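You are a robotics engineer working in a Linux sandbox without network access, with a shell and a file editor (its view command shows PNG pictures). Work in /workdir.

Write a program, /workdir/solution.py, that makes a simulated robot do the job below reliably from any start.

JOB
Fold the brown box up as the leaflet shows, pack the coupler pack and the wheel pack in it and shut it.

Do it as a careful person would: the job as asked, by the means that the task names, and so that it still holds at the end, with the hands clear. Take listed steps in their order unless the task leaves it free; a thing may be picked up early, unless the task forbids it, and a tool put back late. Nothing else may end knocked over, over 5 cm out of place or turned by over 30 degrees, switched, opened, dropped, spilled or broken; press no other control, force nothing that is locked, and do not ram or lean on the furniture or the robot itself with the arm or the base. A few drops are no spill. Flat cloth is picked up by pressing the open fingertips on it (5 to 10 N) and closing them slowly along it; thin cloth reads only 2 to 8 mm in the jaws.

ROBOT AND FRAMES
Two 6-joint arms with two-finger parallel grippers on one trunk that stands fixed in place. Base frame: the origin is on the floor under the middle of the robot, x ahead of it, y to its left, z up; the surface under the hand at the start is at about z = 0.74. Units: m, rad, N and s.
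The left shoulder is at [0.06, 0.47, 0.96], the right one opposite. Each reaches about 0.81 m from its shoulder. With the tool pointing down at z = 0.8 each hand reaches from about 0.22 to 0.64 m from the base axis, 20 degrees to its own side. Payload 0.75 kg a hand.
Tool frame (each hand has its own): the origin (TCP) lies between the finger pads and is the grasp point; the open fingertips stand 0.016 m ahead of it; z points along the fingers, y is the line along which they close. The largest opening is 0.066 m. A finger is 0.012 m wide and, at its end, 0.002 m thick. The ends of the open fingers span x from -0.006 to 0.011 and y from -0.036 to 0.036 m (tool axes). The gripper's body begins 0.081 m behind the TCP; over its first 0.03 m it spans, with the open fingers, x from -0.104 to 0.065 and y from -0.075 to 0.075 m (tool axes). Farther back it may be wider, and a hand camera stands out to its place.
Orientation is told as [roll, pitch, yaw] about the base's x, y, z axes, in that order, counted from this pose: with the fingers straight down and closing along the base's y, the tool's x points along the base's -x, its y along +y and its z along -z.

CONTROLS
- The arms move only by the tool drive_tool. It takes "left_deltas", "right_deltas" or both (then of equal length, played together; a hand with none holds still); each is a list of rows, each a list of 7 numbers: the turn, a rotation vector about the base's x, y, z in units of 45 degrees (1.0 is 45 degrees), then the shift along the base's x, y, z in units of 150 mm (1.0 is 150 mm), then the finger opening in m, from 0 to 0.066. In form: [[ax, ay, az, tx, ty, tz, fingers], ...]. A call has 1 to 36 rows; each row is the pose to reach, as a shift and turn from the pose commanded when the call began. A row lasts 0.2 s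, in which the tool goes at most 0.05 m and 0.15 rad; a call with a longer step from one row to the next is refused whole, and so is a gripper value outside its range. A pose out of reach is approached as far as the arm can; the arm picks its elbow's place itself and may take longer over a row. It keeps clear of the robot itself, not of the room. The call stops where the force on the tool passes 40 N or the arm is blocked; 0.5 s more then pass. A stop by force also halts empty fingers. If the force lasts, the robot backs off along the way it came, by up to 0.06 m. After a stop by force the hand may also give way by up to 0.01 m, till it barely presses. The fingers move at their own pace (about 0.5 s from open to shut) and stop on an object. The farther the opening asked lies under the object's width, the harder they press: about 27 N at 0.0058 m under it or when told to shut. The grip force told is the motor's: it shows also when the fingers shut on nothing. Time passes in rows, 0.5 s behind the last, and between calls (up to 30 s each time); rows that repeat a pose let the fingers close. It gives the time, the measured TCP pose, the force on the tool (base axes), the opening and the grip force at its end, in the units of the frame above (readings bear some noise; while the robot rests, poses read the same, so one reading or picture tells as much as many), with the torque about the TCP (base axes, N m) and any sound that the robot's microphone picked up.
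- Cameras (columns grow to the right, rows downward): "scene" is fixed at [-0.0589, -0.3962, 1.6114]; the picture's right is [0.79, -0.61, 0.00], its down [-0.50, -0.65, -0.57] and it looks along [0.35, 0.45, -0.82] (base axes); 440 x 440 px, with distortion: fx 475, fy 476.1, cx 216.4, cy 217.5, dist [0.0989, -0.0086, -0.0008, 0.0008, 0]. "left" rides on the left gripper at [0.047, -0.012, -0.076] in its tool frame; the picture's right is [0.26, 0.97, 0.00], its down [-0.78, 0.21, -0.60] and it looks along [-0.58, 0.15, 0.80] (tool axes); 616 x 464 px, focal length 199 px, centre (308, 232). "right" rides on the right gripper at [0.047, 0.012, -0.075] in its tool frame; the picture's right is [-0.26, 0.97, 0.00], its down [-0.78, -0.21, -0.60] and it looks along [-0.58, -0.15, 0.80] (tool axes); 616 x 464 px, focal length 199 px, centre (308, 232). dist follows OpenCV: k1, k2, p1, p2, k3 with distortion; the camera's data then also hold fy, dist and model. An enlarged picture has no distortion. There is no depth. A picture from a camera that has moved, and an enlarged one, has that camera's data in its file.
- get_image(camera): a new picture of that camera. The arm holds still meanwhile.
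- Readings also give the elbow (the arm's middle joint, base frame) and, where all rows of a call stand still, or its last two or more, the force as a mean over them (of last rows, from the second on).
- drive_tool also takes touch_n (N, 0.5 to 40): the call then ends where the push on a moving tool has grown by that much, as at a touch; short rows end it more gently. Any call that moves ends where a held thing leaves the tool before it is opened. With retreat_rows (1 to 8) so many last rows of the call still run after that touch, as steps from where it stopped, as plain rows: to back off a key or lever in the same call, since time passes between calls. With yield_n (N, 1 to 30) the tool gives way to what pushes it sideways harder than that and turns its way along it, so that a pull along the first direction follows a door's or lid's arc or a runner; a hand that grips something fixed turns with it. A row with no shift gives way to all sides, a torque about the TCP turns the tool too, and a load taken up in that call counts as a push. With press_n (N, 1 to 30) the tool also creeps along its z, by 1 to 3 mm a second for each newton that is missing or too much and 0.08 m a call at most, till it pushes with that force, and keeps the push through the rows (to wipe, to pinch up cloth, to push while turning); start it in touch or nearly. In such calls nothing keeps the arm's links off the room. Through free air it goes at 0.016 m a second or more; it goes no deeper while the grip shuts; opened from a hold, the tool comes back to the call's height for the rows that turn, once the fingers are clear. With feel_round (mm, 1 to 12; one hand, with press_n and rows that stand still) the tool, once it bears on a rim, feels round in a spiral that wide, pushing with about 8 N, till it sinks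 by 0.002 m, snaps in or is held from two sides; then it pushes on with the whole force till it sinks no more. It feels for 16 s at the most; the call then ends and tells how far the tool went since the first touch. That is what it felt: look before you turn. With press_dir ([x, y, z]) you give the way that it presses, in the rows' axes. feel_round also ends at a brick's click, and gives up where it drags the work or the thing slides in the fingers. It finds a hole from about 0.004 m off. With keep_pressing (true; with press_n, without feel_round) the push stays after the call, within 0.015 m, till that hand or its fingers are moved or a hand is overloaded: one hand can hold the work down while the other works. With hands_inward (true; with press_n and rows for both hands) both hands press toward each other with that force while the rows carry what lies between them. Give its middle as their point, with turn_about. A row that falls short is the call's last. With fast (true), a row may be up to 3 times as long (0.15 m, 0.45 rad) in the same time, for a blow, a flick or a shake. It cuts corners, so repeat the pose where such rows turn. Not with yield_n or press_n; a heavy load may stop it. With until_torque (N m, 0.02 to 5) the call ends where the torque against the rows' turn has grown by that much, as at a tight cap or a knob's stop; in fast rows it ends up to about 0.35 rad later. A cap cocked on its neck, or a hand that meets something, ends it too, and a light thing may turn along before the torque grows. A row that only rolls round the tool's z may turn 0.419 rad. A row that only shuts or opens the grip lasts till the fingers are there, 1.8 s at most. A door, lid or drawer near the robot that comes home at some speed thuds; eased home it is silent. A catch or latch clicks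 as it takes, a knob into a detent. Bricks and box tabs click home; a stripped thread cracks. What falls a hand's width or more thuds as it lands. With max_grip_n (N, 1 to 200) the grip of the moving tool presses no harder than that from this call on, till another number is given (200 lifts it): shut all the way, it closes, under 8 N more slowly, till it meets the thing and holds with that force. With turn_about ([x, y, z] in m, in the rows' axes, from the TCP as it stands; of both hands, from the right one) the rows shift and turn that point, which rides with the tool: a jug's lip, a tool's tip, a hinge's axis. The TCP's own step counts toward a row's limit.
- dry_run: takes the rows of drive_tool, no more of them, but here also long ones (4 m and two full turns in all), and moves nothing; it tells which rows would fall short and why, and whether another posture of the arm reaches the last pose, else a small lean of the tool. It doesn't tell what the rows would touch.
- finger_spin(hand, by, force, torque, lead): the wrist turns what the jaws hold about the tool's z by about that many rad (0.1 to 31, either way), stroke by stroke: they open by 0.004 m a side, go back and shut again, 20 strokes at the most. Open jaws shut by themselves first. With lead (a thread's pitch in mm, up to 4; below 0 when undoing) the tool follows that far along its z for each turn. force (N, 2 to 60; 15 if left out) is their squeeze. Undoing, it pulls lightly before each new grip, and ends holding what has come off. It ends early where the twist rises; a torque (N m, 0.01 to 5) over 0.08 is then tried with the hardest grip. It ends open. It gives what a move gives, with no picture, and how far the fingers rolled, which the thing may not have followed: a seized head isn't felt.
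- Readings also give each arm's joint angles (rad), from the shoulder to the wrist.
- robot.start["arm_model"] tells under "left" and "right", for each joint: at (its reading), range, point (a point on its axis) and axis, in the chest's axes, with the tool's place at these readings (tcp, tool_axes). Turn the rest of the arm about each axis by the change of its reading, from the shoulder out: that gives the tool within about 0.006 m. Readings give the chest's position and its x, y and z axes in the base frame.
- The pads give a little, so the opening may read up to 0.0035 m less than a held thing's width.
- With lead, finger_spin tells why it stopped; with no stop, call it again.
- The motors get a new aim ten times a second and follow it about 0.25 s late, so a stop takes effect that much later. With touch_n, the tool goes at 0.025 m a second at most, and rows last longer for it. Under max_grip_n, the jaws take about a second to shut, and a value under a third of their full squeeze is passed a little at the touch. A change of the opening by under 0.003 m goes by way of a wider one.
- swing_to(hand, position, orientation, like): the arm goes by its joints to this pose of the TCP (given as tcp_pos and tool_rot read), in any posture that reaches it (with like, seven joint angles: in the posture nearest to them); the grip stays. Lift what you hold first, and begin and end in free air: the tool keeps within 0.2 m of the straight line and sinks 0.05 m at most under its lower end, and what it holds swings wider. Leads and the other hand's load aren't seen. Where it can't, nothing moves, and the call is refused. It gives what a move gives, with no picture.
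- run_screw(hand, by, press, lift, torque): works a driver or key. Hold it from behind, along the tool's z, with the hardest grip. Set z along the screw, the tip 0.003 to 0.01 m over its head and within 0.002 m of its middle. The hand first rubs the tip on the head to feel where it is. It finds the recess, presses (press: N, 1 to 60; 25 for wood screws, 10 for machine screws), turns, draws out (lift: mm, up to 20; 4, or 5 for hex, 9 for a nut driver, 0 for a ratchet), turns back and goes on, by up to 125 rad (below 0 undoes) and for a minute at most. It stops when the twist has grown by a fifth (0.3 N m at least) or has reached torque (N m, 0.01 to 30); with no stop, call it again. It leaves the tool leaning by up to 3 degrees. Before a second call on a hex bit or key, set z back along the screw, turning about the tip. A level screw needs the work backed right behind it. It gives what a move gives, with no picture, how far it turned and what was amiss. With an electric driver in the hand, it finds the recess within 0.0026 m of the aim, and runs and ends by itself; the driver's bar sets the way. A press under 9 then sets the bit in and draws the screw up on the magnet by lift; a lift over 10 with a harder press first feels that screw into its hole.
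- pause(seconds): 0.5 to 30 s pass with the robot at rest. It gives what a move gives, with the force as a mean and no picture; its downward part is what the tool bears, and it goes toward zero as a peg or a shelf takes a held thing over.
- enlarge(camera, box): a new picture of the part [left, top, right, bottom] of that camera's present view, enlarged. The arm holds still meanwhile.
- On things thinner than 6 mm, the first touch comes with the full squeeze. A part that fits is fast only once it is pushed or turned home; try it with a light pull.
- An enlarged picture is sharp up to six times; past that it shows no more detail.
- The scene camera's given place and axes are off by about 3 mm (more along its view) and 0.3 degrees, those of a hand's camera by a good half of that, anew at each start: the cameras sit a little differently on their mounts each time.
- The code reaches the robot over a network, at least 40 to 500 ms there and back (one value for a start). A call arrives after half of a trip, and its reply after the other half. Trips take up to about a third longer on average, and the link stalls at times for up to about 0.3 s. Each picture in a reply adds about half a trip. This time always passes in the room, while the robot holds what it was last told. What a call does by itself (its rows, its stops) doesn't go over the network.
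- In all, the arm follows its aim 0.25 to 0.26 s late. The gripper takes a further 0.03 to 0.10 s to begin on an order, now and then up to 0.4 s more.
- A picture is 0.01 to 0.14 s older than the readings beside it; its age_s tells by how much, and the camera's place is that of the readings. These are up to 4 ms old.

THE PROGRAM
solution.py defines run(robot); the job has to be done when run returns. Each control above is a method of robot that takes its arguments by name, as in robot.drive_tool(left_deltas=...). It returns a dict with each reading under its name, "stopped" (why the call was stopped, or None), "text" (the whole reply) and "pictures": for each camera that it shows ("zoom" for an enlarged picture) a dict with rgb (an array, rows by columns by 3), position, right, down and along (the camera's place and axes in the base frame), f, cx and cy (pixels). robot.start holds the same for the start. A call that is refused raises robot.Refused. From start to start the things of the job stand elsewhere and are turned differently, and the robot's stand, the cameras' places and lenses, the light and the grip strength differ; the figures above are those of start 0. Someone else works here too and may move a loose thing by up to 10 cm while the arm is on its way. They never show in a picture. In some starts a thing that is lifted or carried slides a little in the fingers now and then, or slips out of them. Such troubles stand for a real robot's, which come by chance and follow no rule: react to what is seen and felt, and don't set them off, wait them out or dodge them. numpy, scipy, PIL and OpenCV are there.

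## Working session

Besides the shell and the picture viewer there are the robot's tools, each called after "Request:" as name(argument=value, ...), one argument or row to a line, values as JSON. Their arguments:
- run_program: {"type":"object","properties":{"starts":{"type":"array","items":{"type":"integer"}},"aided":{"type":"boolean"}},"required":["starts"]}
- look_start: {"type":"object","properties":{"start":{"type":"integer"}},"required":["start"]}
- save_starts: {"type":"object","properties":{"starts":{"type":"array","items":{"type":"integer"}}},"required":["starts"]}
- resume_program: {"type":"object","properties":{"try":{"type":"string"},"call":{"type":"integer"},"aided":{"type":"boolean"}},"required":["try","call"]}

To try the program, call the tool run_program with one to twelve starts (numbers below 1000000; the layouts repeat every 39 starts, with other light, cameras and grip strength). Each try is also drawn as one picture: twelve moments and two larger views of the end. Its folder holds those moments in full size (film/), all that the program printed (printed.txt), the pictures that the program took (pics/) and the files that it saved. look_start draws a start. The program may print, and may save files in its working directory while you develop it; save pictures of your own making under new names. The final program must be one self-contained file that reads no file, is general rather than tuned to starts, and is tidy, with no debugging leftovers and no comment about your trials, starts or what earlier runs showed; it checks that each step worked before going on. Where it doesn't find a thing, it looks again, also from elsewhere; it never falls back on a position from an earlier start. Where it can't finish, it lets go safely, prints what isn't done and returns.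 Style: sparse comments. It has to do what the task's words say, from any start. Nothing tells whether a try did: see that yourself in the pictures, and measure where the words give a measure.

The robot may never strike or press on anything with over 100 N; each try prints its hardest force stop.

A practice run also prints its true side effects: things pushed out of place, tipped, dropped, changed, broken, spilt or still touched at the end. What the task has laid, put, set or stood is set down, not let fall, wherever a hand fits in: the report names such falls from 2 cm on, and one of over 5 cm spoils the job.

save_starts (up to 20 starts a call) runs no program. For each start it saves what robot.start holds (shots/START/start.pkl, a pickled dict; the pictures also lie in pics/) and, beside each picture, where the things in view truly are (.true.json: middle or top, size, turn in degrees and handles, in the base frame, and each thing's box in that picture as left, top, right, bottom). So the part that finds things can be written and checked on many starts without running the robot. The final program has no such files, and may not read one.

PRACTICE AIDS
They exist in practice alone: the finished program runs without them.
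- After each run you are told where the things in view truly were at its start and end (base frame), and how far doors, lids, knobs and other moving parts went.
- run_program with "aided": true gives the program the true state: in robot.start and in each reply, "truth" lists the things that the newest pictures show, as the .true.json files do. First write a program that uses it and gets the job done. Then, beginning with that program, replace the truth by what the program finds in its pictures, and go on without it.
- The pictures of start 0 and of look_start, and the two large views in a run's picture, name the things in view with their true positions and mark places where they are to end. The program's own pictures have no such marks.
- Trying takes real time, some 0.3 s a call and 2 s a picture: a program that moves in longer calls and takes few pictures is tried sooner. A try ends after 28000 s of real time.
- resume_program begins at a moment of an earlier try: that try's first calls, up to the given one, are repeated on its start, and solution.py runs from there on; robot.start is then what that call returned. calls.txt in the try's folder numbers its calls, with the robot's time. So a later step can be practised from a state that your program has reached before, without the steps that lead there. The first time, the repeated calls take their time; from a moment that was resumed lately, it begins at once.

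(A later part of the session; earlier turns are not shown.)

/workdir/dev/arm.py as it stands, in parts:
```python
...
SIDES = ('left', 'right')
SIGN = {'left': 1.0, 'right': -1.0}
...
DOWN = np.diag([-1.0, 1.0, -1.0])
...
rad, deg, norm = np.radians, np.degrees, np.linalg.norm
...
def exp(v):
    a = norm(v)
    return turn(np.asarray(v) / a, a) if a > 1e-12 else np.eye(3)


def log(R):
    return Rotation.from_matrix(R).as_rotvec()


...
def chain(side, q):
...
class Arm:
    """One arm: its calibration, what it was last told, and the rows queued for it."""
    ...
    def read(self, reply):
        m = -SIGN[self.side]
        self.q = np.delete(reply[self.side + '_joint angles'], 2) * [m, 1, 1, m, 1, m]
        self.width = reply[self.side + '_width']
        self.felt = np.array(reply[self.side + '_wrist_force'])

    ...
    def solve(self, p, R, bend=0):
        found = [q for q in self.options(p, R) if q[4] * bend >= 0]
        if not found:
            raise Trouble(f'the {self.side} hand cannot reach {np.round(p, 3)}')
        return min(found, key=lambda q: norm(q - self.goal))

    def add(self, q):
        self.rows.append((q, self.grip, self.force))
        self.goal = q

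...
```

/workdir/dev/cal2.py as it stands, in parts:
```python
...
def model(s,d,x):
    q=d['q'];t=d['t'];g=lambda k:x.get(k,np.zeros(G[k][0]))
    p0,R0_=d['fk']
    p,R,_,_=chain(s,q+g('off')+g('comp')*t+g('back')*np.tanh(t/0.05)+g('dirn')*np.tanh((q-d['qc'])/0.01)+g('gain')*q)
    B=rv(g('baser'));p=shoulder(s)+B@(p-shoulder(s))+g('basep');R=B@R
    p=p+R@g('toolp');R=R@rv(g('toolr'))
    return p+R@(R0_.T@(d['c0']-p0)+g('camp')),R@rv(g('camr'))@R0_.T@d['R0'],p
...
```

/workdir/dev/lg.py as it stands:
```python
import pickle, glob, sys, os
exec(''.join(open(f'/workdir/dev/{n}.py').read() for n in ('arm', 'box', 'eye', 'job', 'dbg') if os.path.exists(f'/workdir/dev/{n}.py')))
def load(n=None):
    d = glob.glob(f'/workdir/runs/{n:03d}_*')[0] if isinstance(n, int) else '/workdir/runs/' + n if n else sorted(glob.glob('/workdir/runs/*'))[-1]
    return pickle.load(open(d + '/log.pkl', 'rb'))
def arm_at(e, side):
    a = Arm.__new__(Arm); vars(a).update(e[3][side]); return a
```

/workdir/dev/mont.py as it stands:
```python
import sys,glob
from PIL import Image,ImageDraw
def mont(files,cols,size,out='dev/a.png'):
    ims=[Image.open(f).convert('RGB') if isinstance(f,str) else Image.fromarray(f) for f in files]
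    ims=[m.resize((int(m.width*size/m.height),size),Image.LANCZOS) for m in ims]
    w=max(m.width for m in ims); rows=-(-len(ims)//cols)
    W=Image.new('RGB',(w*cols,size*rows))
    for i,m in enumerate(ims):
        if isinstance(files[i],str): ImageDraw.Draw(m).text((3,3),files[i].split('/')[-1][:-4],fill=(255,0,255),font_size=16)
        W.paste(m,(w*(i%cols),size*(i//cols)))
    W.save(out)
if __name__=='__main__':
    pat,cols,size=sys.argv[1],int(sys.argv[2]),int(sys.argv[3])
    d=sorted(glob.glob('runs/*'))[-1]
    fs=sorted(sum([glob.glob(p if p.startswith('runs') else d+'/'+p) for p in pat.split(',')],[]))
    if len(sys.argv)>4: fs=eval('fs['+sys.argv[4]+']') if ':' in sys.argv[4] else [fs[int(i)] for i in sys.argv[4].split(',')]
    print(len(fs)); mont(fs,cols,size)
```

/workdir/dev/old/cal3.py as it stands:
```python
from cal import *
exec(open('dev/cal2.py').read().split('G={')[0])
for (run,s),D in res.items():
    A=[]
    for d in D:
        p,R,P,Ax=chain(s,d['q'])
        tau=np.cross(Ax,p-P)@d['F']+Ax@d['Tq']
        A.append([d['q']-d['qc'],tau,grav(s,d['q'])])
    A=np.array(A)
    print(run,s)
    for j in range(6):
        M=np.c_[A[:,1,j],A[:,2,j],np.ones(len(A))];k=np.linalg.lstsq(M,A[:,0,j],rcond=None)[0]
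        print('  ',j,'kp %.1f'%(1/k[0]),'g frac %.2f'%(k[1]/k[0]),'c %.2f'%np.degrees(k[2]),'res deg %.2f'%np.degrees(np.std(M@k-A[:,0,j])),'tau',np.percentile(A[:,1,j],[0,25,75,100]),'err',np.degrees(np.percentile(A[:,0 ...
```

View /workdir/dev/a.png

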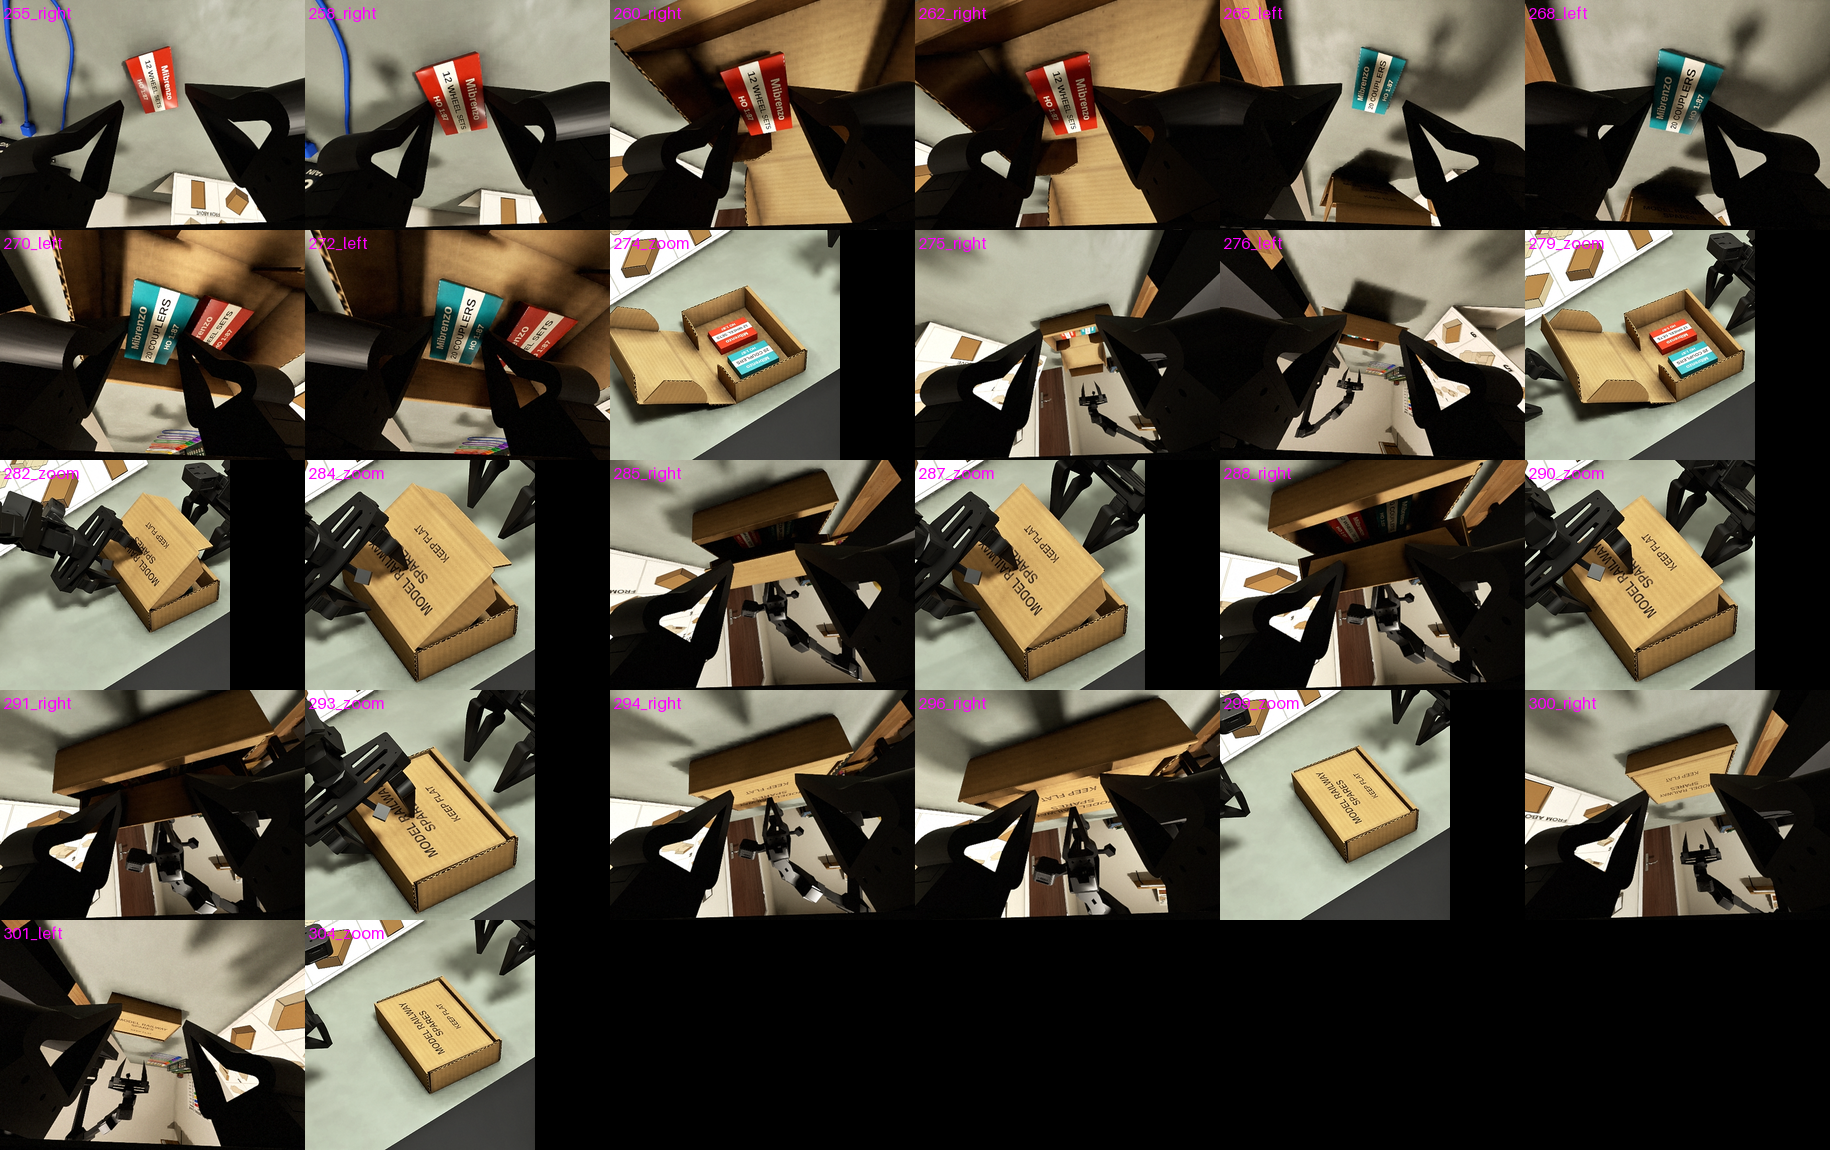

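```bash
cd /workdir; mkdir -p dev/bak1; cp dev/{arm,box,job,dbg,main}.py dev/bak1/; cat dev/cal.py dev/cal2.py dev/x0.py; cat runs/044_start1/pics/304_zoom.json; python3 -c "
from PIL import Image; print(Image.open('runs/044_start1/pics/304_zoom.png').size)"
```

```text
import sys,json; sys.path.insert(0,'dev')
exec(open('dev/lib0.py').read()); exec(open('dev/kin.py').read())
from geo import frame
from mont import mont
np.set_printoptions(precision=2,suppress=True,linewidth=180)
half=np.array([(0,-174),(37,-174),(37,-177),(70,-177),(70,-174),(91,-174),(93.5,-120),(97.5,-119),(99.5,-124),(135.5,-124),(145.3,-104),(145.3,-66),(146.8,-66),(146.8,66),(145.3,66),(145.3,104),(135,123),(99.5,123),(92.5,127),(104,131),(118,144),(134.5,173),(134.5,224),(92.5,241),(92.5,248),(86.5,248),(75,290),(0,290)])/1000
out=np.vstack([half,half[::-1]*[-1,1]])
P=[];Tn=[];ID=[]
for i,(a,b) in enumerate(zip(out[:-1],out[1:])):
    L=np.linalg.norm(b-a)
    if L<0.01: continue
    n=int(L/0.003)
    for t in (np.arange(n)+1)/(n+1): P.append([*(a+(b-a)*t),0.003]);Tn.append([*((b-a)/L),0]);ID.append(i)
P=np.array(P);Tn=np.array(Tn);ID=np.array(ID)
def proj(c,R,f,cx,cy,W):
    D=(W-c)@R
    return np.c_[f*D[:,0]/D[:,2]+cx-.5,f*D[:,1]/D[:,2]+cy-.5],D
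def samp(im,xy): return cv2.remap(im,xy[...,0].astype('f4'),xy[...,1].astype('f4'),cv2.INTER_LINEAR)
def fit(pic,W,TW):
    c=pic['position'].copy();R=Rot.from_matrix(np.c_[pic['right'],pic['down'],pic['along']]).as_matrix();f=pic['f']
    im=pic['rgb'].astype('f4');ch=im[...,0]-im[...,2]
    dark=cv2.morphologyEx((cv2.GaussianBlur(im.max(2),(0,0),1)<60).astype('u1'),cv2.MORPH_OPEN,np.ones((7,7)))
    dark=cv2.dilate(dark,np.ones((7,7))).astype('f4')
    for rng in [25,20,15,10,8,5,4,3,3]:
        g=cv2.GaussianBlur(ch,(0,0),max(0.6,rng/12))
        x,D=proj(c,R,f,pic['cx'],pic['cy'],W);x2,_=proj(c,R,f,pic['cx'],pic['cy'],W+TW*1e-4)
        t=x2-x;t/=np.linalg.norm(t,axis=1)[:,None];n=np.c_[-t[:,1],t[:,0]]
        s=np.arange(-rng,rng+.01,0.25)
        xy=x[:,None]+n[:,None]*s[None,:,None]
        e=samp(g,xy-n[:,None]*.75)-samp(g,xy+n[:,None]*.75)
        e*=(samp(dark,xy)==0)*(xy[...,0]>2)*(xy[...,0]<im.shape[1]-3)*(xy[...,1]>2)*(xy[...,1]<im.shape[0]-3)
        k=e.argmax(1);r=s[k];ok=(e.max(1)>12)&(D[:,2]>0.02)&(abs(r)<rng-.3)
        z=D[:,2];G=np.c_[n[:,0]*f/z,n[:,1]*f/z,-(n[:,0]*D[:,0]+n[:,1]*D[:,1])*f/z**2]@R.T
        J=np.c_[-G,-np.cross(W-c,G)][ok];rr=r[ok];d=np.zeros(6)
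        for it in range(6):
            w=1/(1+((rr-J@d)/(rng/8))**2)
            H=J.T@(J*w[:,None])+np.diag([1/0.01**2]*3+[1/0.1**2]*3)*(rng/3)**2*(3 if rng>5 else .05)
            d=np.linalg.solve(H,J.T@(w*rr))
        c+=d[:3];R=rv(d[3:])@R
    vis=pic['rgb'].copy()
    for p in x[ok]: cv2.circle(vis,(int(round(p[0])),int(round(p[1]))),1,(0,0,255),-1)
    return c,R,ok.sum(),np.median(abs(rr)),vis,H,(ID[ok],rr/np.linalg.norm(G[ok,:2],axis=1),np.einsum('ij,ij->i',np.cross(TW,Z),c-W)[ok]>0)
if __name__=='__main__':
  res={};E=[]
  for run in ['005_start8','005_start1']:
    log=pickle.load(open(f'runs/{run}/log.pkl','rb'))
    cb,Rb=frame({t['name']:t for t in log[0][2]['truth']});cb[2]=0.74
    W=P@Rb+cb;TW=Tn@Rb;V=[]
    for name,kw,r in log:
        if 'left_tcp_pos' in r: last=r
        if name=='get_image' and kw['camera'] in SIDES:
            s=kw['camera'];pic=r['pictures'][s]
            c,R,n,e,vis,H,ed=fit(pic,W,TW);V.append(vis);E.append(np.array(ed).T)
            Rr=Rot.from_matrix(np.c_[pic['right'],pic['down'],pic['along']]).as_matrix()
            q=joints(last,s);p,Rt,_,_=chain(s,q)
            dR=R@Rr.T;pt=c+dR@(p-pic['position']);qt=ik(s,pt,dR@Rt)
            qc=ik(s,*last['cmd'][s])
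            res.setdefault((run,s),[]).append(dict(q=q,qc=qc,c=c,R=R,c0=pic['position'],R0=Rr,H=H,n=n,e=e,F=last[s+'_wrist_force'],Tq=last[s+'_torque']))
            if run=='005_start8': print(s[0],n,e,'dp',(pt-p)*1000,'dR',np.degrees(lg(dR)),'dq',np.degrees(qt-q),'q',q,'cmd',np.degrees(q-qc).round(1))
    mont(V[::5][:8],4,350)
  pickle.dump(res,open('dev/cal.pkl','wb'))
  E=np.vstack(E)
  for i in np.unique(E[:,0]).astype(int): print(i,(out[i]*1000).round(),[np.round(np.median(E[(E[:,0]==i)&(E[:,2]==k),1])*1000,1).item() for k in (0,1)],end='; ')
from cal import *
from scipy.optimize import least_squares
res=pickle.load(open('dev/cal.pkl','rb'))
def grav(s,q):
    p,R,P,A=chain(s,q)
    ms=[(1,0.8,(P[1]+P[2]*2)/3),(2,0.32,(P[2]+P[3])/2),(3,0.41,(P[3]+P[4])/2),(4,0.12,(P[4]+P[5])/2),(5,0.65,P[5]+R@[-0.01,0,0.0])]
    return np.array([sum(A[j]@np.cross(c-P[j],[0,0,-9.81*m]) for k,m,c in ms if k>=j) for j in range(6)])
G={'off':(6,0.03),'basep':(3,0.005),'baser':(3,0.02),'camp':(3,0.002),'camr':(3,0.003),'comp':(6,0.02),'back':(6,0.01),'dirn':(6,0.01),'gain':(6,0.02),'toolr':(3,.03),'toolp':(3,0.005)}
def model(s,d,x):
    q=d['q'];t=d['t'];g=lambda k:x.get(k,np.zeros(G[k][0]))
    p0,R0_=d['fk']
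    p,R,_,_=chain(s,q+g('off')+g('comp')*t+g('back')*np.tanh(t/0.05)+g('dirn')*np.tanh((q-d['qc'])/0.01)+g('gain')*q)
    B=rv(g('baser'));p=shoulder(s)+B@(p-shoulder(s))+g('basep');R=B@R
    p=p+R@g('toolp');R=R@rv(g('toolr'))
    return p+R@(R0_.T@(d['c0']-p0)+g('camp')),R@rv(g('camr'))@R0_.T@d['R0'],p
for keys in [['off','camp','camr'],['off','camp','camr','basep'],['off','camp','camr','basep','comp'],['off','camp','camr','basep','comp','back'],['off','camp','camr','basep','baser','comp','back','dirn','gain']]:
  print(keys)
  for (run,s),D in res.items():
    for d in D: d['t']=grav(s,d['q']);d['fk']=chain(s,d['q'])[:2];d['L']=np.linalg.cholesky(np.linalg.inv(np.linalg.inv(d['H'])*1.0+np.diag([2e-4**2]*3+[7e-4**2]*3))).T
    def un(v):
        x={};i=0
        for k in keys: n,sg=G[k];x[k]=v[i:i+n]*sg;i+=n
        return x
    def f(v,raw=False):
        x=un(v);o=[]
        for d in D:
            c,R,p=model(s,d,x);e=np.r_[c-d['c'],lg(R@d['R'].T)]
            o.append(np.r_[e[:3]+np.cross(e[3:],p-c),e[3:]] if raw else d['L']@e)
        return np.array(o) if raw else np.r_[np.ravel(o),v]
    r=least_squares(f,np.zeros(sum(G[k][0] for k in keys)),loss='soft_l1',max_nfev=25)
    e=f(r.x,True);print(' ',run,s,'cost %.0f'%r.cost,'med mm',np.median(abs(e[:,:3]),0)*1000,'deg',np.degrees(np.median(abs(e[:,3:]),0)))
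    if len(keys)==6: print('     ',*[(k,(v*(1000 if k[-1]=='p' and k!='comp' else 57.3)).round(2).tolist()) for k,v in un(r.x).items()])

def setup(robot):
    g = Rig(robot); L, R = g.arms
    L.offset = np.array([-0.0086, -0.0135, 0.0005, 0.0183, 0.0012, 0.0028]); L.base = np.array([0.0041, -0.0033, -0.002]); L.flex[2] = 0.0045
    R.offset = np.array([-0.0085, -0.0049, -0.013, 0.0221, 0.0285, 0.0211]); R.base = np.array([0.0074, 0.0027, -0.002]); R.flex[2] = 0.007
    truth_line(robot.start)
    return g, L, R
def run(robot):
    g, L, R = setup(robot)
    try:
        main(g, L, R)
    except Exception:
        say(traceback.format_exc()[-900:])
    dump()
def B(u, v, z):
    c, yaw = true_frame()
    return c + turn(Z, rad(yaw)) @ np.array([u, v, z]) * MM
def A(h, lean, roll=0):
    return aim(h + true_frame()[1], lean, roll)
def lower(R, w=OPEN):
    return R[:, 1] * np.sign(R[2, 1]) * w / 2
def zoom(g, p, r=0.13):
    c = g.robot.start['pictures']['scene']; d = p - c['position']; z = d @ c['along']
    u, v, k = c['cx'] + c['f'] * (d @ c['right']) / z, c['cy'] + c['f'] * (d @ c['down']) / z, c['f'] * r / z
    g.call('enlarge', camera='scene', box=[int(max(0, u - k)), int(max(0, v - k)), int(min(440, u + k)), int(min(440, v + k))])
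CAM = {'left': ([0.047, -0.012, -0.076], [[0.26, 0.97, 0], [-0.78, 0.21, -0.6], [-0.58, 0.15, 0.8]]), 'right': ([0.047, 0.012, -0.075], [[-0.26, 0.97, 0], [-0.78, -0.21, -0.6], [-0.58, -0.15, 0.8]])}
def peek(g, arm, p, r=0.04):
    t, R = arm.pose(); c, M = CAM[arm.side]
    d = np.array(M) @ (R.T @ (p - t) + TIP - c)
    u, v, k = 308 + 199.2 * d[0] / d[2], 232 + 199.2 * d[1] / d[2], 199.2 * r / d[2]
    g.call('enlarge', camera=arm.side, box=[int(max(0, u - k)), int(max(0, v - k * .75)), int(min(616, u + k)), int(min(464, v + k * .75))])
{"position": [-0.2229, 0.3943, 1.5039], "right": [-0.605, -0.7962, 0.0], "down": [-0.5404, 0.4106, -0.7345], "along": [0.5848, -0.4443, -0.6786], "f": 1115.1, "cx": 286.6, "cy": 151.7, "age_s": 0.098}(440, 440)
```

```bash
cd /workdir; python3 - <<'E'
import sys; sys.path.insert(0,'dev')
from mont import mont
mont([f'shots/{k}/pics/000_scene.png' for k in range(39)],8,235)
E
```

```text
(no output)
```

View /workdir/dev/a.png

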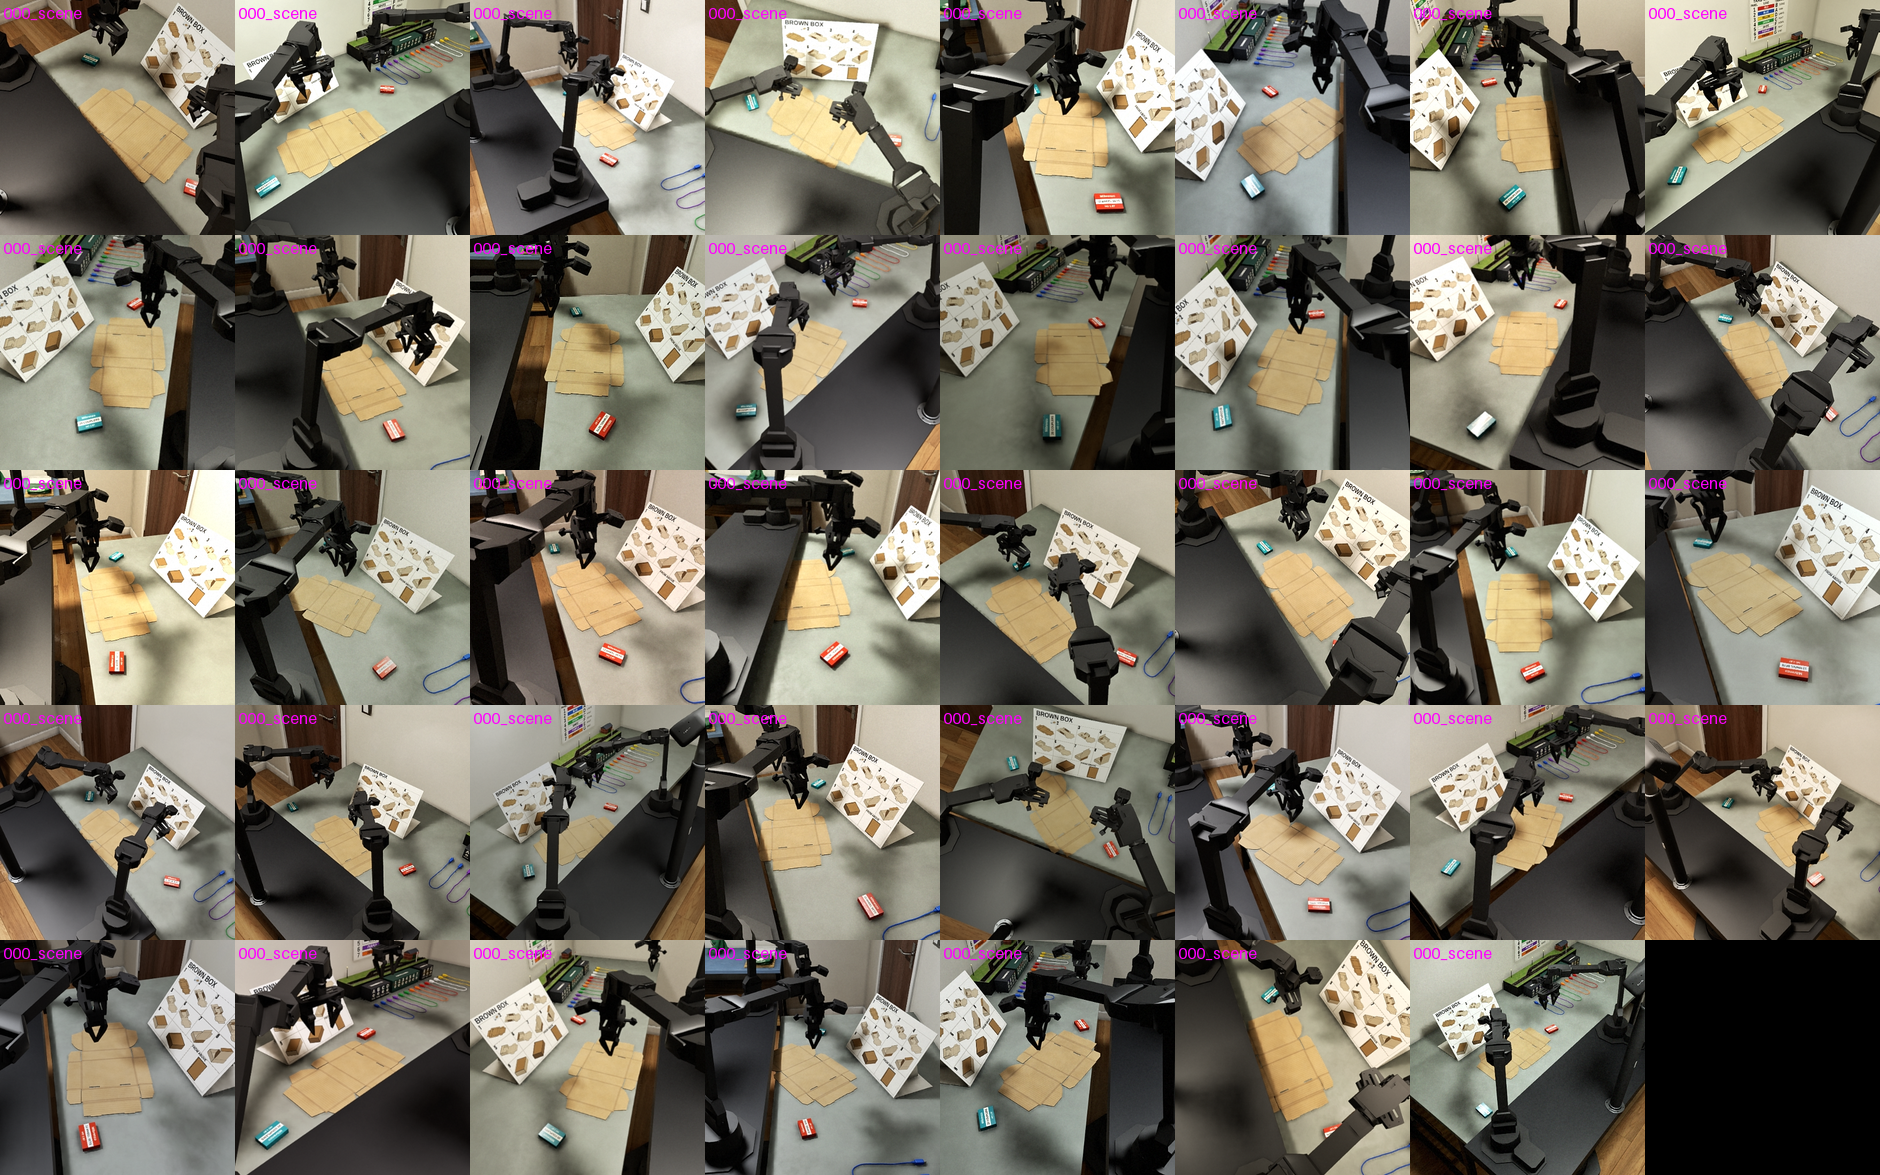

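```bash
cd /workdir; cat dev/top.py; cat > /tmp/t2.py <<'E'
import sys,json; sys.path.insert(0,'/workdir/dev')
from lg import *
np.set_printoptions(precision=4)
S=set();M={s:[] for s in SIDES};SC=[];H=[]
for k in range(39):
    st=pickle.load(open(f'shots/{k}/start.pkl','rb'))
    T={t['name']:t for f in glob.glob(f'shots/{k}/pics/*.true.json') for t in json.load(open(f))['things']}
    S.add(str([(T[n]['size'],T[n]['foot_top_z']) for n in ('brown box','wheel pack','coupler pack')]))
    if 'box leaflet' in T: print(k,T['box leaflet']['centre'],T['box leaflet']['yaw'],T['box leaflet']['size'],end='; ')
    for s in SIDES:
        p=st['pictures'][s]; a=Arm(s,st); t,R=chain(s,a.q)[:2]
        S.add(str((p['rgb'].shape,sorted(p))))
        M[s].append(np.r_[R.T@(p['position']-t),R.T@p['along'],R.T@p['right'],p['f'],p['cx'],p['cy']])
        H.append(np.r_[t*[1,SIGN[s],1],a.q[3:]])
    p=st['pictures']['scene']; S.add(str((p['rgb'].shape,sorted(p),p.get('model'))))
    SC.append(np.r_[p['position'],p['f'],p.get('dist',[0]*5)])
print(); print(*S,sep='\n')
for s in SIDES: print(np.min(M[s],0),np.max(M[s],0),sep='\n')
print(np.min(SC,0),np.max(SC,0)); print(np.min(H,0),np.max(H,0))
E
python3 /tmp/t2.py
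```

```text
import pickle,numpy as np,cv2,json
from PIL import Image
def proj(c,P):
    D=P-c['position'];z=D@c['along'];x=D@c['right']/z;y=D@c['down']/z
    if 'dist' in c:
        k1,k2,p1,p2,k3=c['dist'];r=x*x+y*y;s=1+k1*r+k2*r*r
        x,y=x*s+2*p1*x*y+p2*(r+2*x*x),y*s+p1*(r+2*y*y)+2*p2*x*y
    return (c['f']*x+c['cx']-.5).astype('f4'),(c.get('fy',c['f'])*y+c['cy']-.5).astype('f4')
C=[pickle.load(open(f'shots/{s}/start.pkl','rb'))['pictures']['scene'] for s in range(39)]
print({c.get('model') for c in C},[int(c['f']) for c in C])
xs=np.arange(0.12,0.26,0.002);zs=np.arange(0.78,0.88,0.002)
S=0
for c in C:
    Xg,Zg=np.meshgrid(xs,zs);g=c['rgb'].mean(2).astype('f4')
    for y in np.arange(-0.2,0.2,0.02):
        v=cv2.remap(g,*proj(c,np.dstack([Xg,Xg*0+y,Zg])),cv2.INTER_LINEAR);S=S+np.clip(np.diff(v,axis=1),0,None)**2
i,j=np.unravel_index(S.argmax(),S.shape);print('platform edge',xs[j]+.001,zs[i])
ims=[]
for s,c in enumerate(C):
    Yg,Xg=np.meshgrid(np.arange(0.7,-0.6,-0.005),np.arange(0.85,0.0,-0.005))
    o=cv2.remap(c['rgb'],*proj(c,np.dstack([Xg,Yg,Xg*0+.741])),cv2.INTER_LINEAR)
    o[10::20,::4]=(0,255,255);o[::4,140]=(0,255,255)
    cv2.putText(o,str(s),(3,165),0,0.5,(255,0,255),2);ims.append(o)
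ims+=[ims[0]*0]*3
Image.fromarray(np.vstack([np.hstack(ims[i*7:i*7+7]) for i in range(6)])).save('dev/a.png')
15 [0.607, 0.051, 0.873] -88.0 [0.42, 0.193, 0.265]; 
((464, 616, 3), ['age_s', 'along', 'cx', 'cy', 'down', 'f', 'position', 'rgb', 'right'])
((440, 440, 3), ['age_s', 'along', 'cx', 'cy', 'dist', 'down', 'f', 'fy', 'model', 'position', 'rgb', 'right'], 'radial')
[([0.193, 0.138, 0.003], [0.74, 0.743]), ([0.075, 0.05, 0.017], [0.74, 0.757]), ([0.075, 0.05, 0.017], [0.74, 0.757])]
[  0.0462  -0.0133  -0.0754  -0.5791   0.1512   0.8007   0.2544   0.9659  -0.0026 199.2    308.     232.    ]
[  0.048   -0.0115  -0.0738  -0.5753   0.1554   0.8033   0.2588   0.9672   0.0027 199.2    308.     232.    ]
[  0.0465   0.0118  -0.0766  -0.5802  -0.1551   0.8     -0.2591   0.9659  -0.0026 199.2    308.     232.    ]
[  0.048    0.0135  -0.0756  -0.5754  -0.1509   0.8035  -0.2547   0.9671   0.0023 199.2    308.     232.    ]
[ -0.5142  -1.277    1.345  374.3      0.0989  -0.0086  -0.0008   0.0008   0.    ] [  0.3901   0.9589   2.2285 587.9      0.0989  -0.0086  -0.0008   0.0008   0.    ]
[ 0.2299  0.0138  0.9603 -0.003   1.288  -1.087 ] [0.4658 0.7872 1.0777 0.002  1.873  1.061 ]
```

```bash
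cd /workdir; cat > /tmp/t2.py <<'E'
import sys,json; sys.path.insert(0,'/workdir/dev')
from lg import *
np.set_printoptions(precision=2)
def tool(r,s): return np.array(r[s+'_tcp_pos']),Rotation.from_euler('xyz',r[s+'_tool_rot']).as_matrix()@DOWN
def rel(r,s,p):
    o=[]
    for t,R in (chain(s,Arm(s,r).q)[:2],tool(r,s)):
        o+= [*(R.T@(p['position']-t)*1000),*(log(R.T@np.c_[p['right'],p['down'],p['along']])*1000)]
    return o
for run in ('005_start8','005_start1'):
    L=load(run);M={s:[] for s in SIDES}
    for e in L:
        r=e[2]
        if 'left_tcp_pos' in r: last=r
        if e[0]=='get_image' and e[1]['camera'] in SIDES: s=e[1]['camera'];M[s].append(rel(last,s,r['pictures'][s]))
    for s in SIDES: print(run,s,np.mean(M[s],0),np.std(M[s],0))
M={s:[] for s in SIDES}
for k in range(39):
    st=pickle.load(open(f'shots/{k}/start.pkl','rb'))
    for s in SIDES: M[s].append(rel(st,s,st['pictures'][s]))
for s in SIDES: print(s,np.mean(M[s],0),np.std(M[s],0))
E
python3 /tmp/t2.py; sed -i 's/^for keys in .*/for keys in [["off","camp","camr","basep"],["off","camp","camr","basep","comp"],["off","camp","camr","basep","comp","back"],["off","camp","camr","basep","baser","comp","back","dirn","gain"]]:/' dev/cal2.py; time python3 dev/cal2.py
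```

```text
005_start8 left [  47.2   -12.84  -74.51 -544.15 -419.06 1262.57   47.3   -12.82  -74.49 -543.6  -418.6  1263.62] [0.52 0.58 0.48 1.84 1.74 2.36 0.45 0.55 0.4  1.92 1.26 2.19]
005_start8 right [  47.35   12.82  -76.1  -448.78 -583.21 1760.2    47.28   12.83  -76.05 -448.2  -582.73 1759.39] [0.64 0.6  0.35 1.75 1.91 2.17 0.63 0.55 0.29 1.77 1.89 2.04]
005_start1 left [  47.57  -12.62  -74.87 -543.99 -418.87 1263.08   47.59  -12.55  -74.97 -543.23 -418.35 1263.85] [0.42 0.49 0.33 1.33 1.86 1.81 0.37 0.38 0.23 1.12 1.62 1.79]
005_start1 right [  47.06   12.7   -75.69 -448.97 -582.94 1759.1    47.07   12.64  -75.73 -448.25 -582.04 1758.76] [0.65 0.66 0.39 1.69 1.68 2.29 0.59 0.54 0.23 1.77 1.72 1.93]
left [  47.09  -12.41  -74.8  -544.49 -419.14 1263.29   47.15  -12.41  -74.72 -543.79 -418.61 1264.34] [0.5  0.48 0.34 1.05 1.24 1.21 0.43 0.4  0.2  1.02 1.07 1.01]
right [  47.1    12.6   -76.06 -448.59 -583.23 1759.7    47.1    12.5   -76.01 -448.22 -582.37 1759.44] [0.35 0.41 0.22 1.38 1.33 1.11 0.31 0.35 0.15 1.19 1.13 1.14]
['off', 'camp', 'camr', 'basep']
  005_start8 left cost 93 med mm [0.45 1.04 0.48] deg [0.14 0.16 0.12]
  005_start8 right cost 79 med mm [0.27 0.62 0.23] deg [0.05 0.11 0.07]
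  005_start1 left cost 159 med mm [1.03 0.84 0.58] deg [0.23 0.12 0.19]
  005_start1 right cost 200 med mm [0.85 0.92 0.66] deg [0.1  0.3  0.14]
['off', 'camp', 'camr', 'basep', 'comp']
  005_start8 left cost 86 med mm [0.55 1.   0.56] deg [0.11 0.13 0.1 ]
  005_start8 right cost 64 med mm [0.21 0.68 0.34] deg [0.07 0.06 0.06]
  005_start1 left cost 140 med mm [0.89 1.12 0.45] deg [0.25 0.13 0.2 ]
  005_start1 right cost 155 med mm [0.43 0.72 0.56] deg [0.15 0.21 0.11]
['off', 'camp', 'camr', 'basep', 'comp', 'back']
  005_start8 left cost 84 med mm [0.52 0.94 0.57] deg [0.13 0.13 0.09]
      ('off', [-0.3, 0.32, -0.5, 1.17, -0.06, -0.79]) ('camp', [3.19, -1.54, -6.37]) ('camr', [-0.08, 0.05, -0.0]) ('basep', [0.01, -1.0, -0.17]) ('comp', [-0.0, -0.02, 0.15, -0.43, 0.02, 0.01]) ('back', [-0.0, 0.03, -0.05, 0.07, 0.06, 0.12])
  005_start8 right cost 61 med mm [0.26 0.61 0.32] deg [0.07 0.06 0.07]
      ('off', [0.63, 0.01, -0.4, -2.62, -0.16, 0.79]) ('camp', [0.42, 0.62, -0.96]) ('camr', [0.15, 0.05, 0.0]) ('basep', [-0.54, 5.58, -2.06]) ('comp', [0.0, -0.01, 0.19, 0.04, -0.17, -0.18]) ('back', [-0.0, 0.0, -0.04, 0.06, 0.09, 0.05])
  005_start1 left cost 132 med mm [0.86 1.19 0.39] deg [0.23 0.11 0.2 ]
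      ('off', [-0.52, -0.83, 0.11, 1.01, 0.13, 0.18]) ('camp', [-1.29, -0.65, -2.39]) ('camr', [0.06, -0.0, 0.0]) ('basep', [4.43, -3.18, -2.89]) ('comp', [-0.0, 0.01, 0.26, 0.75, 0.12, 0.0]) ('back', [-0.0, -0.08, 0.01, -0.12, -0.14, -0.31])
  005_start1 right cost 140 med mm [0.46 0.73 0.57] deg [0.11 0.15 0.07]
      ('off', [-0.51, -0.13, -0.79, 1.25, 1.67, 1.23]) ('camp', [-0.69, -0.42, -0.5]) ('camr', [0.2, 0.05, 0.02]) ('basep', [6.74, 2.32, -1.22]) ('comp', [0.0, -0.0, 0.4, -0.56, 0.41, -0.07]) ('back', [0.0, -0.01, -0.08, 0.23, -0.11, -0.33])
['off', 'camp', 'camr', 'basep', 'baser', 'comp', 'back', 'dirn', 'gain']
  005_start8 left cost 42 med mm [0.41 0.79 0.35] deg [0.09 0.07 0.13]
  005_start8 right cost 32 med mm [0.23 0.27 0.23] deg [0.04 0.05 0.04]
  005_start1 left cost 89 med mm [0.59 1.01 0.38] deg [0.16 0.09 0.19]
  005_start1 right cost 82 med mm [0.23 0.54 0.25] deg [0.1  0.06 0.08]
real	0m21.484s
user	0m27.491s
sys	0m0.079s
```

```bash
cd /workdir; cat > /tmp/t3.py <<'E'
import sys,json; sys.path.insert(0,'/workdir/dev')
from lg import *
from mont import mont
V=[]
for k in (1,8,12,16,20,3):
    st=pickle.load(open(f'shots/{k}/start.pkl','rb'))
    for s in SIDES: V.append(st['pictures'][s]['rgb'])
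mont(V,4,300)
E
python3 /tmp/t3.py
python3 - <<'E'
s=open('/workdir/dev/cal2.py').read()
s=s.replace("    return p+R@(R0_.T@(d['c0']-p0)+g('camp')),R@rv(g('camr'))@R0_.T@d['R0'],p","    a=R0_.T@(d['c0']-p0);b=lg(R0_.T@d['R0']);a=a*K+(1-K)*np.array(MT[s][:3])/1000;b=b*K+(1-K)*np.array(MT[s][3:])/1000\n    return p+R@(a+g('camp')),R@rv(g('camr'))@rv(b),p")
s=s.replace("def model(","MT={'left':[47.15,-12.5,-74.8,-544.4,-419.1,1263.2],'right':[47.15,12.6,-76,-448.6,-583.2,1759.7]}\ndef model(")
import re
s=re.sub(r"for keys in .*","for K in (0,0.5,1):\n  keys=['off','camp','camr','basep','comp']",s)
open('/workdir/dev/cal3.py','w').write(s)
E
python3 dev/cal3.py
```

```text
['off', 'camp', 'camr', 'basep', 'comp']
  005_start8 left cost 128 med mm [0.38 0.79 0.63] deg [0.19 0.19 0.14]
  005_start8 right cost 108 med mm [0.32 0.47 0.46] deg [0.12 0.11 0.11]
  005_start1 left cost 102 med mm [0.73 1.11 0.45] deg [0.17 0.11 0.22]
  005_start1 right cost 125 med mm [0.49 0.43 0.59] deg [0.09 0.17 0.07]
['off', 'camp', 'camr', 'basep', 'comp']
  005_start8 left cost 90 med mm [0.53 0.84 0.5 ] deg [0.17 0.19 0.14]
  005_start8 right cost 70 med mm [0.23 0.47 0.4 ] deg [0.09 0.07 0.08]
  005_start1 left cost 113 med mm [0.84 1.24 0.38] deg [0.19 0.13 0.21]
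  005_start1 right cost 130 med mm [0.34 0.69 0.62] deg [0.12 0.2  0.1 ]
['off', 'camp', 'camr', 'basep', 'comp']
  005_start8 left cost 86 med mm [0.55 1.   0.56] deg [0.11 0.13 0.1 ]
  005_start8 right cost 64 med mm [0.21 0.68 0.34] deg [0.07 0.06 0.06]
  005_start1 left cost 140 med mm [0.89 1.12 0.45] deg [0.25 0.13 0.2 ]
  005_start1 right cost 155 med mm [0.43 0.72 0.56] deg [0.15 0.21 0.11]
```

View /workdir/dev/a.png

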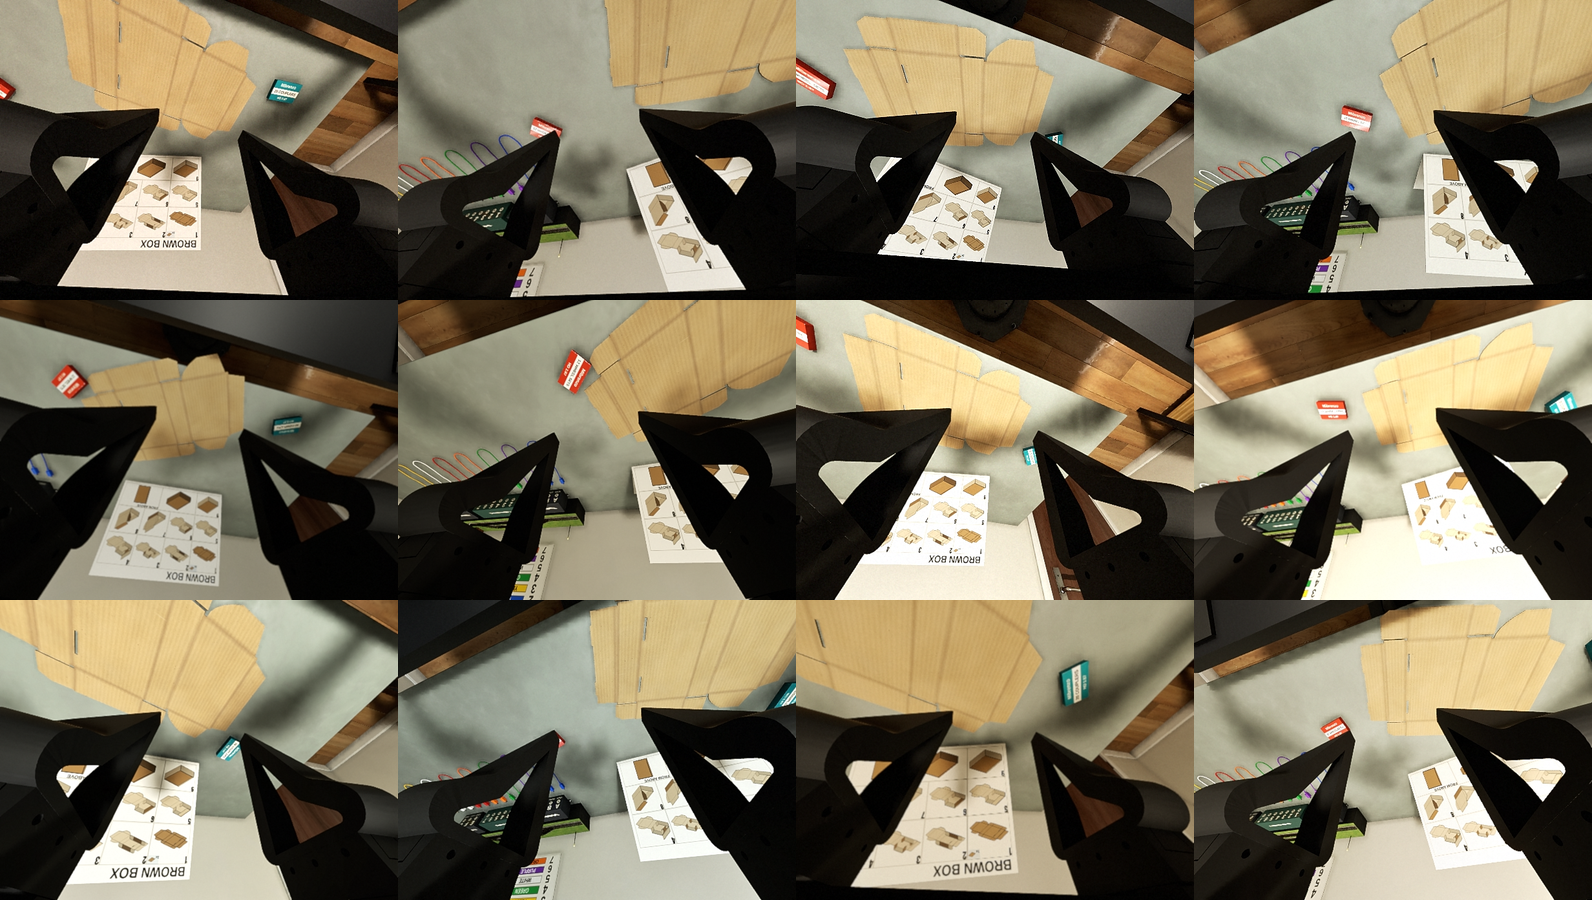

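```bash
cd /workdir; cat > /tmp/t3.py <<'E'
import sys,json; sys.path.insert(0,'/workdir/dev')
from lg import *
from mont import mont
np.set_printoptions(precision=1)
def tip(rgb,at,way):
    g=cv2.resize(cv2.getRectSubPix(rgb.max(2),(40,40),at).astype('f4'),None,fx=4,fy=4,interpolation=cv2.INTER_CUBIC)
    g=cv2.GaussianBlur(g,(0,0),2)
    dark=g<(np.percentile(g,5)+np.percentile(g,70))/2
    P=(np.argwhere(dark)[:,::-1]-79.5)/4; d=P@way
    return at+P[d>d.max()-7].mean(0),dark
G={'left':[((243,172),(0.85,-0.53)),((378,208),(-0.55,-0.83))],'right':[((373,172),(-0.85,-0.53)),((238,208),(0.55,-0.83))]}
M={s:[] for s in SIDES};V=[]
for k in range(39):
    st=pickle.load(open(f'shots/{k}/start.pkl','rb'))
    for s in SIDES:
        o=[tip(st['pictures'][s]['rgb'],*g) for g in G[s]]
        M[s].append(np.r_[o[0][0],o[1][0]])
        if k<4:
            for g,(p,d) in zip(G[s],o):
                v=cv2.resize(cv2.getRectSubPix(st['pictures'][s]['rgb'],(40,40),g[0]),None,fx=4,fy=4);cv2.circle(v,tuple(((p-g[0])*4+79.5).astype(int)),3,(255,0,0),-1);V.append(v)
mont(V,8,160)
MT={'left':[47.15,-12.5,-74.8,-544.4,-419.1,1263.2],'right':[47.15,12.6,-76,-448.6,-583.2,1759.7]}
for s in SIDES:
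    A=np.array(M[s]);m=np.median(A,0);ok=abs(A-m).max(1)<8;m=A[ok].mean(0);print(s,m,A[ok].std(0),ok.sum())
    c=np.array(MT[s][:3]);R=exp(np.array(MT[s][3:])/1000);T=[]
    for p in m.reshape(2,2):
        d=R@[(p[0]+.5-308)/199.2,(p[1]+.5-232)/199.2,1];T.append(c+d*(12-c[2])/d[2])
    print(T);O=[]
    for a in A:
        H=0;b=0
        for p,t in zip(a.reshape(2,2),T):
            d=R@[(p[0]+.5-308)/199.2,(p[1]+.5-232)/199.2,1];d/=norm(d);N=np.eye(3)-np.outer(d,d);H=H+N;b=b+N@t
        O.append(np.linalg.solve(H,b)-c)
    O=np.array(O);print(O[[8,1]],(O@R)[ok].std(0),np.where(~ok))
E
python3 /tmp/t3.py
```

```text
left [240.1 172.9 374.7 207.3] [2.5 2.7 2.9 2.7] 35
[array([  8.4, -33.3,  12. ]), array([ 7.8, 32.6, 12. ])]
[[ 4.  -1.  -5.7]
 [-0.1 -0.9 -1.2]] [1.1 1.1 2. ] (array([ 0,  7, 19, 20]),)
right [375.7 173.6 240.9 208.2] [2.4 2.1 2.1 1.5] 35
[array([ 7.5, 34. , 12. ]), array([  6.7, -33. ,  12. ])]
[[ 1.1  0.5 -1.9]
 [ 0.1 -0.4 -1. ]] [0.9 0.8 1.6] (array([ 3,  4, 19, 23]),)
```

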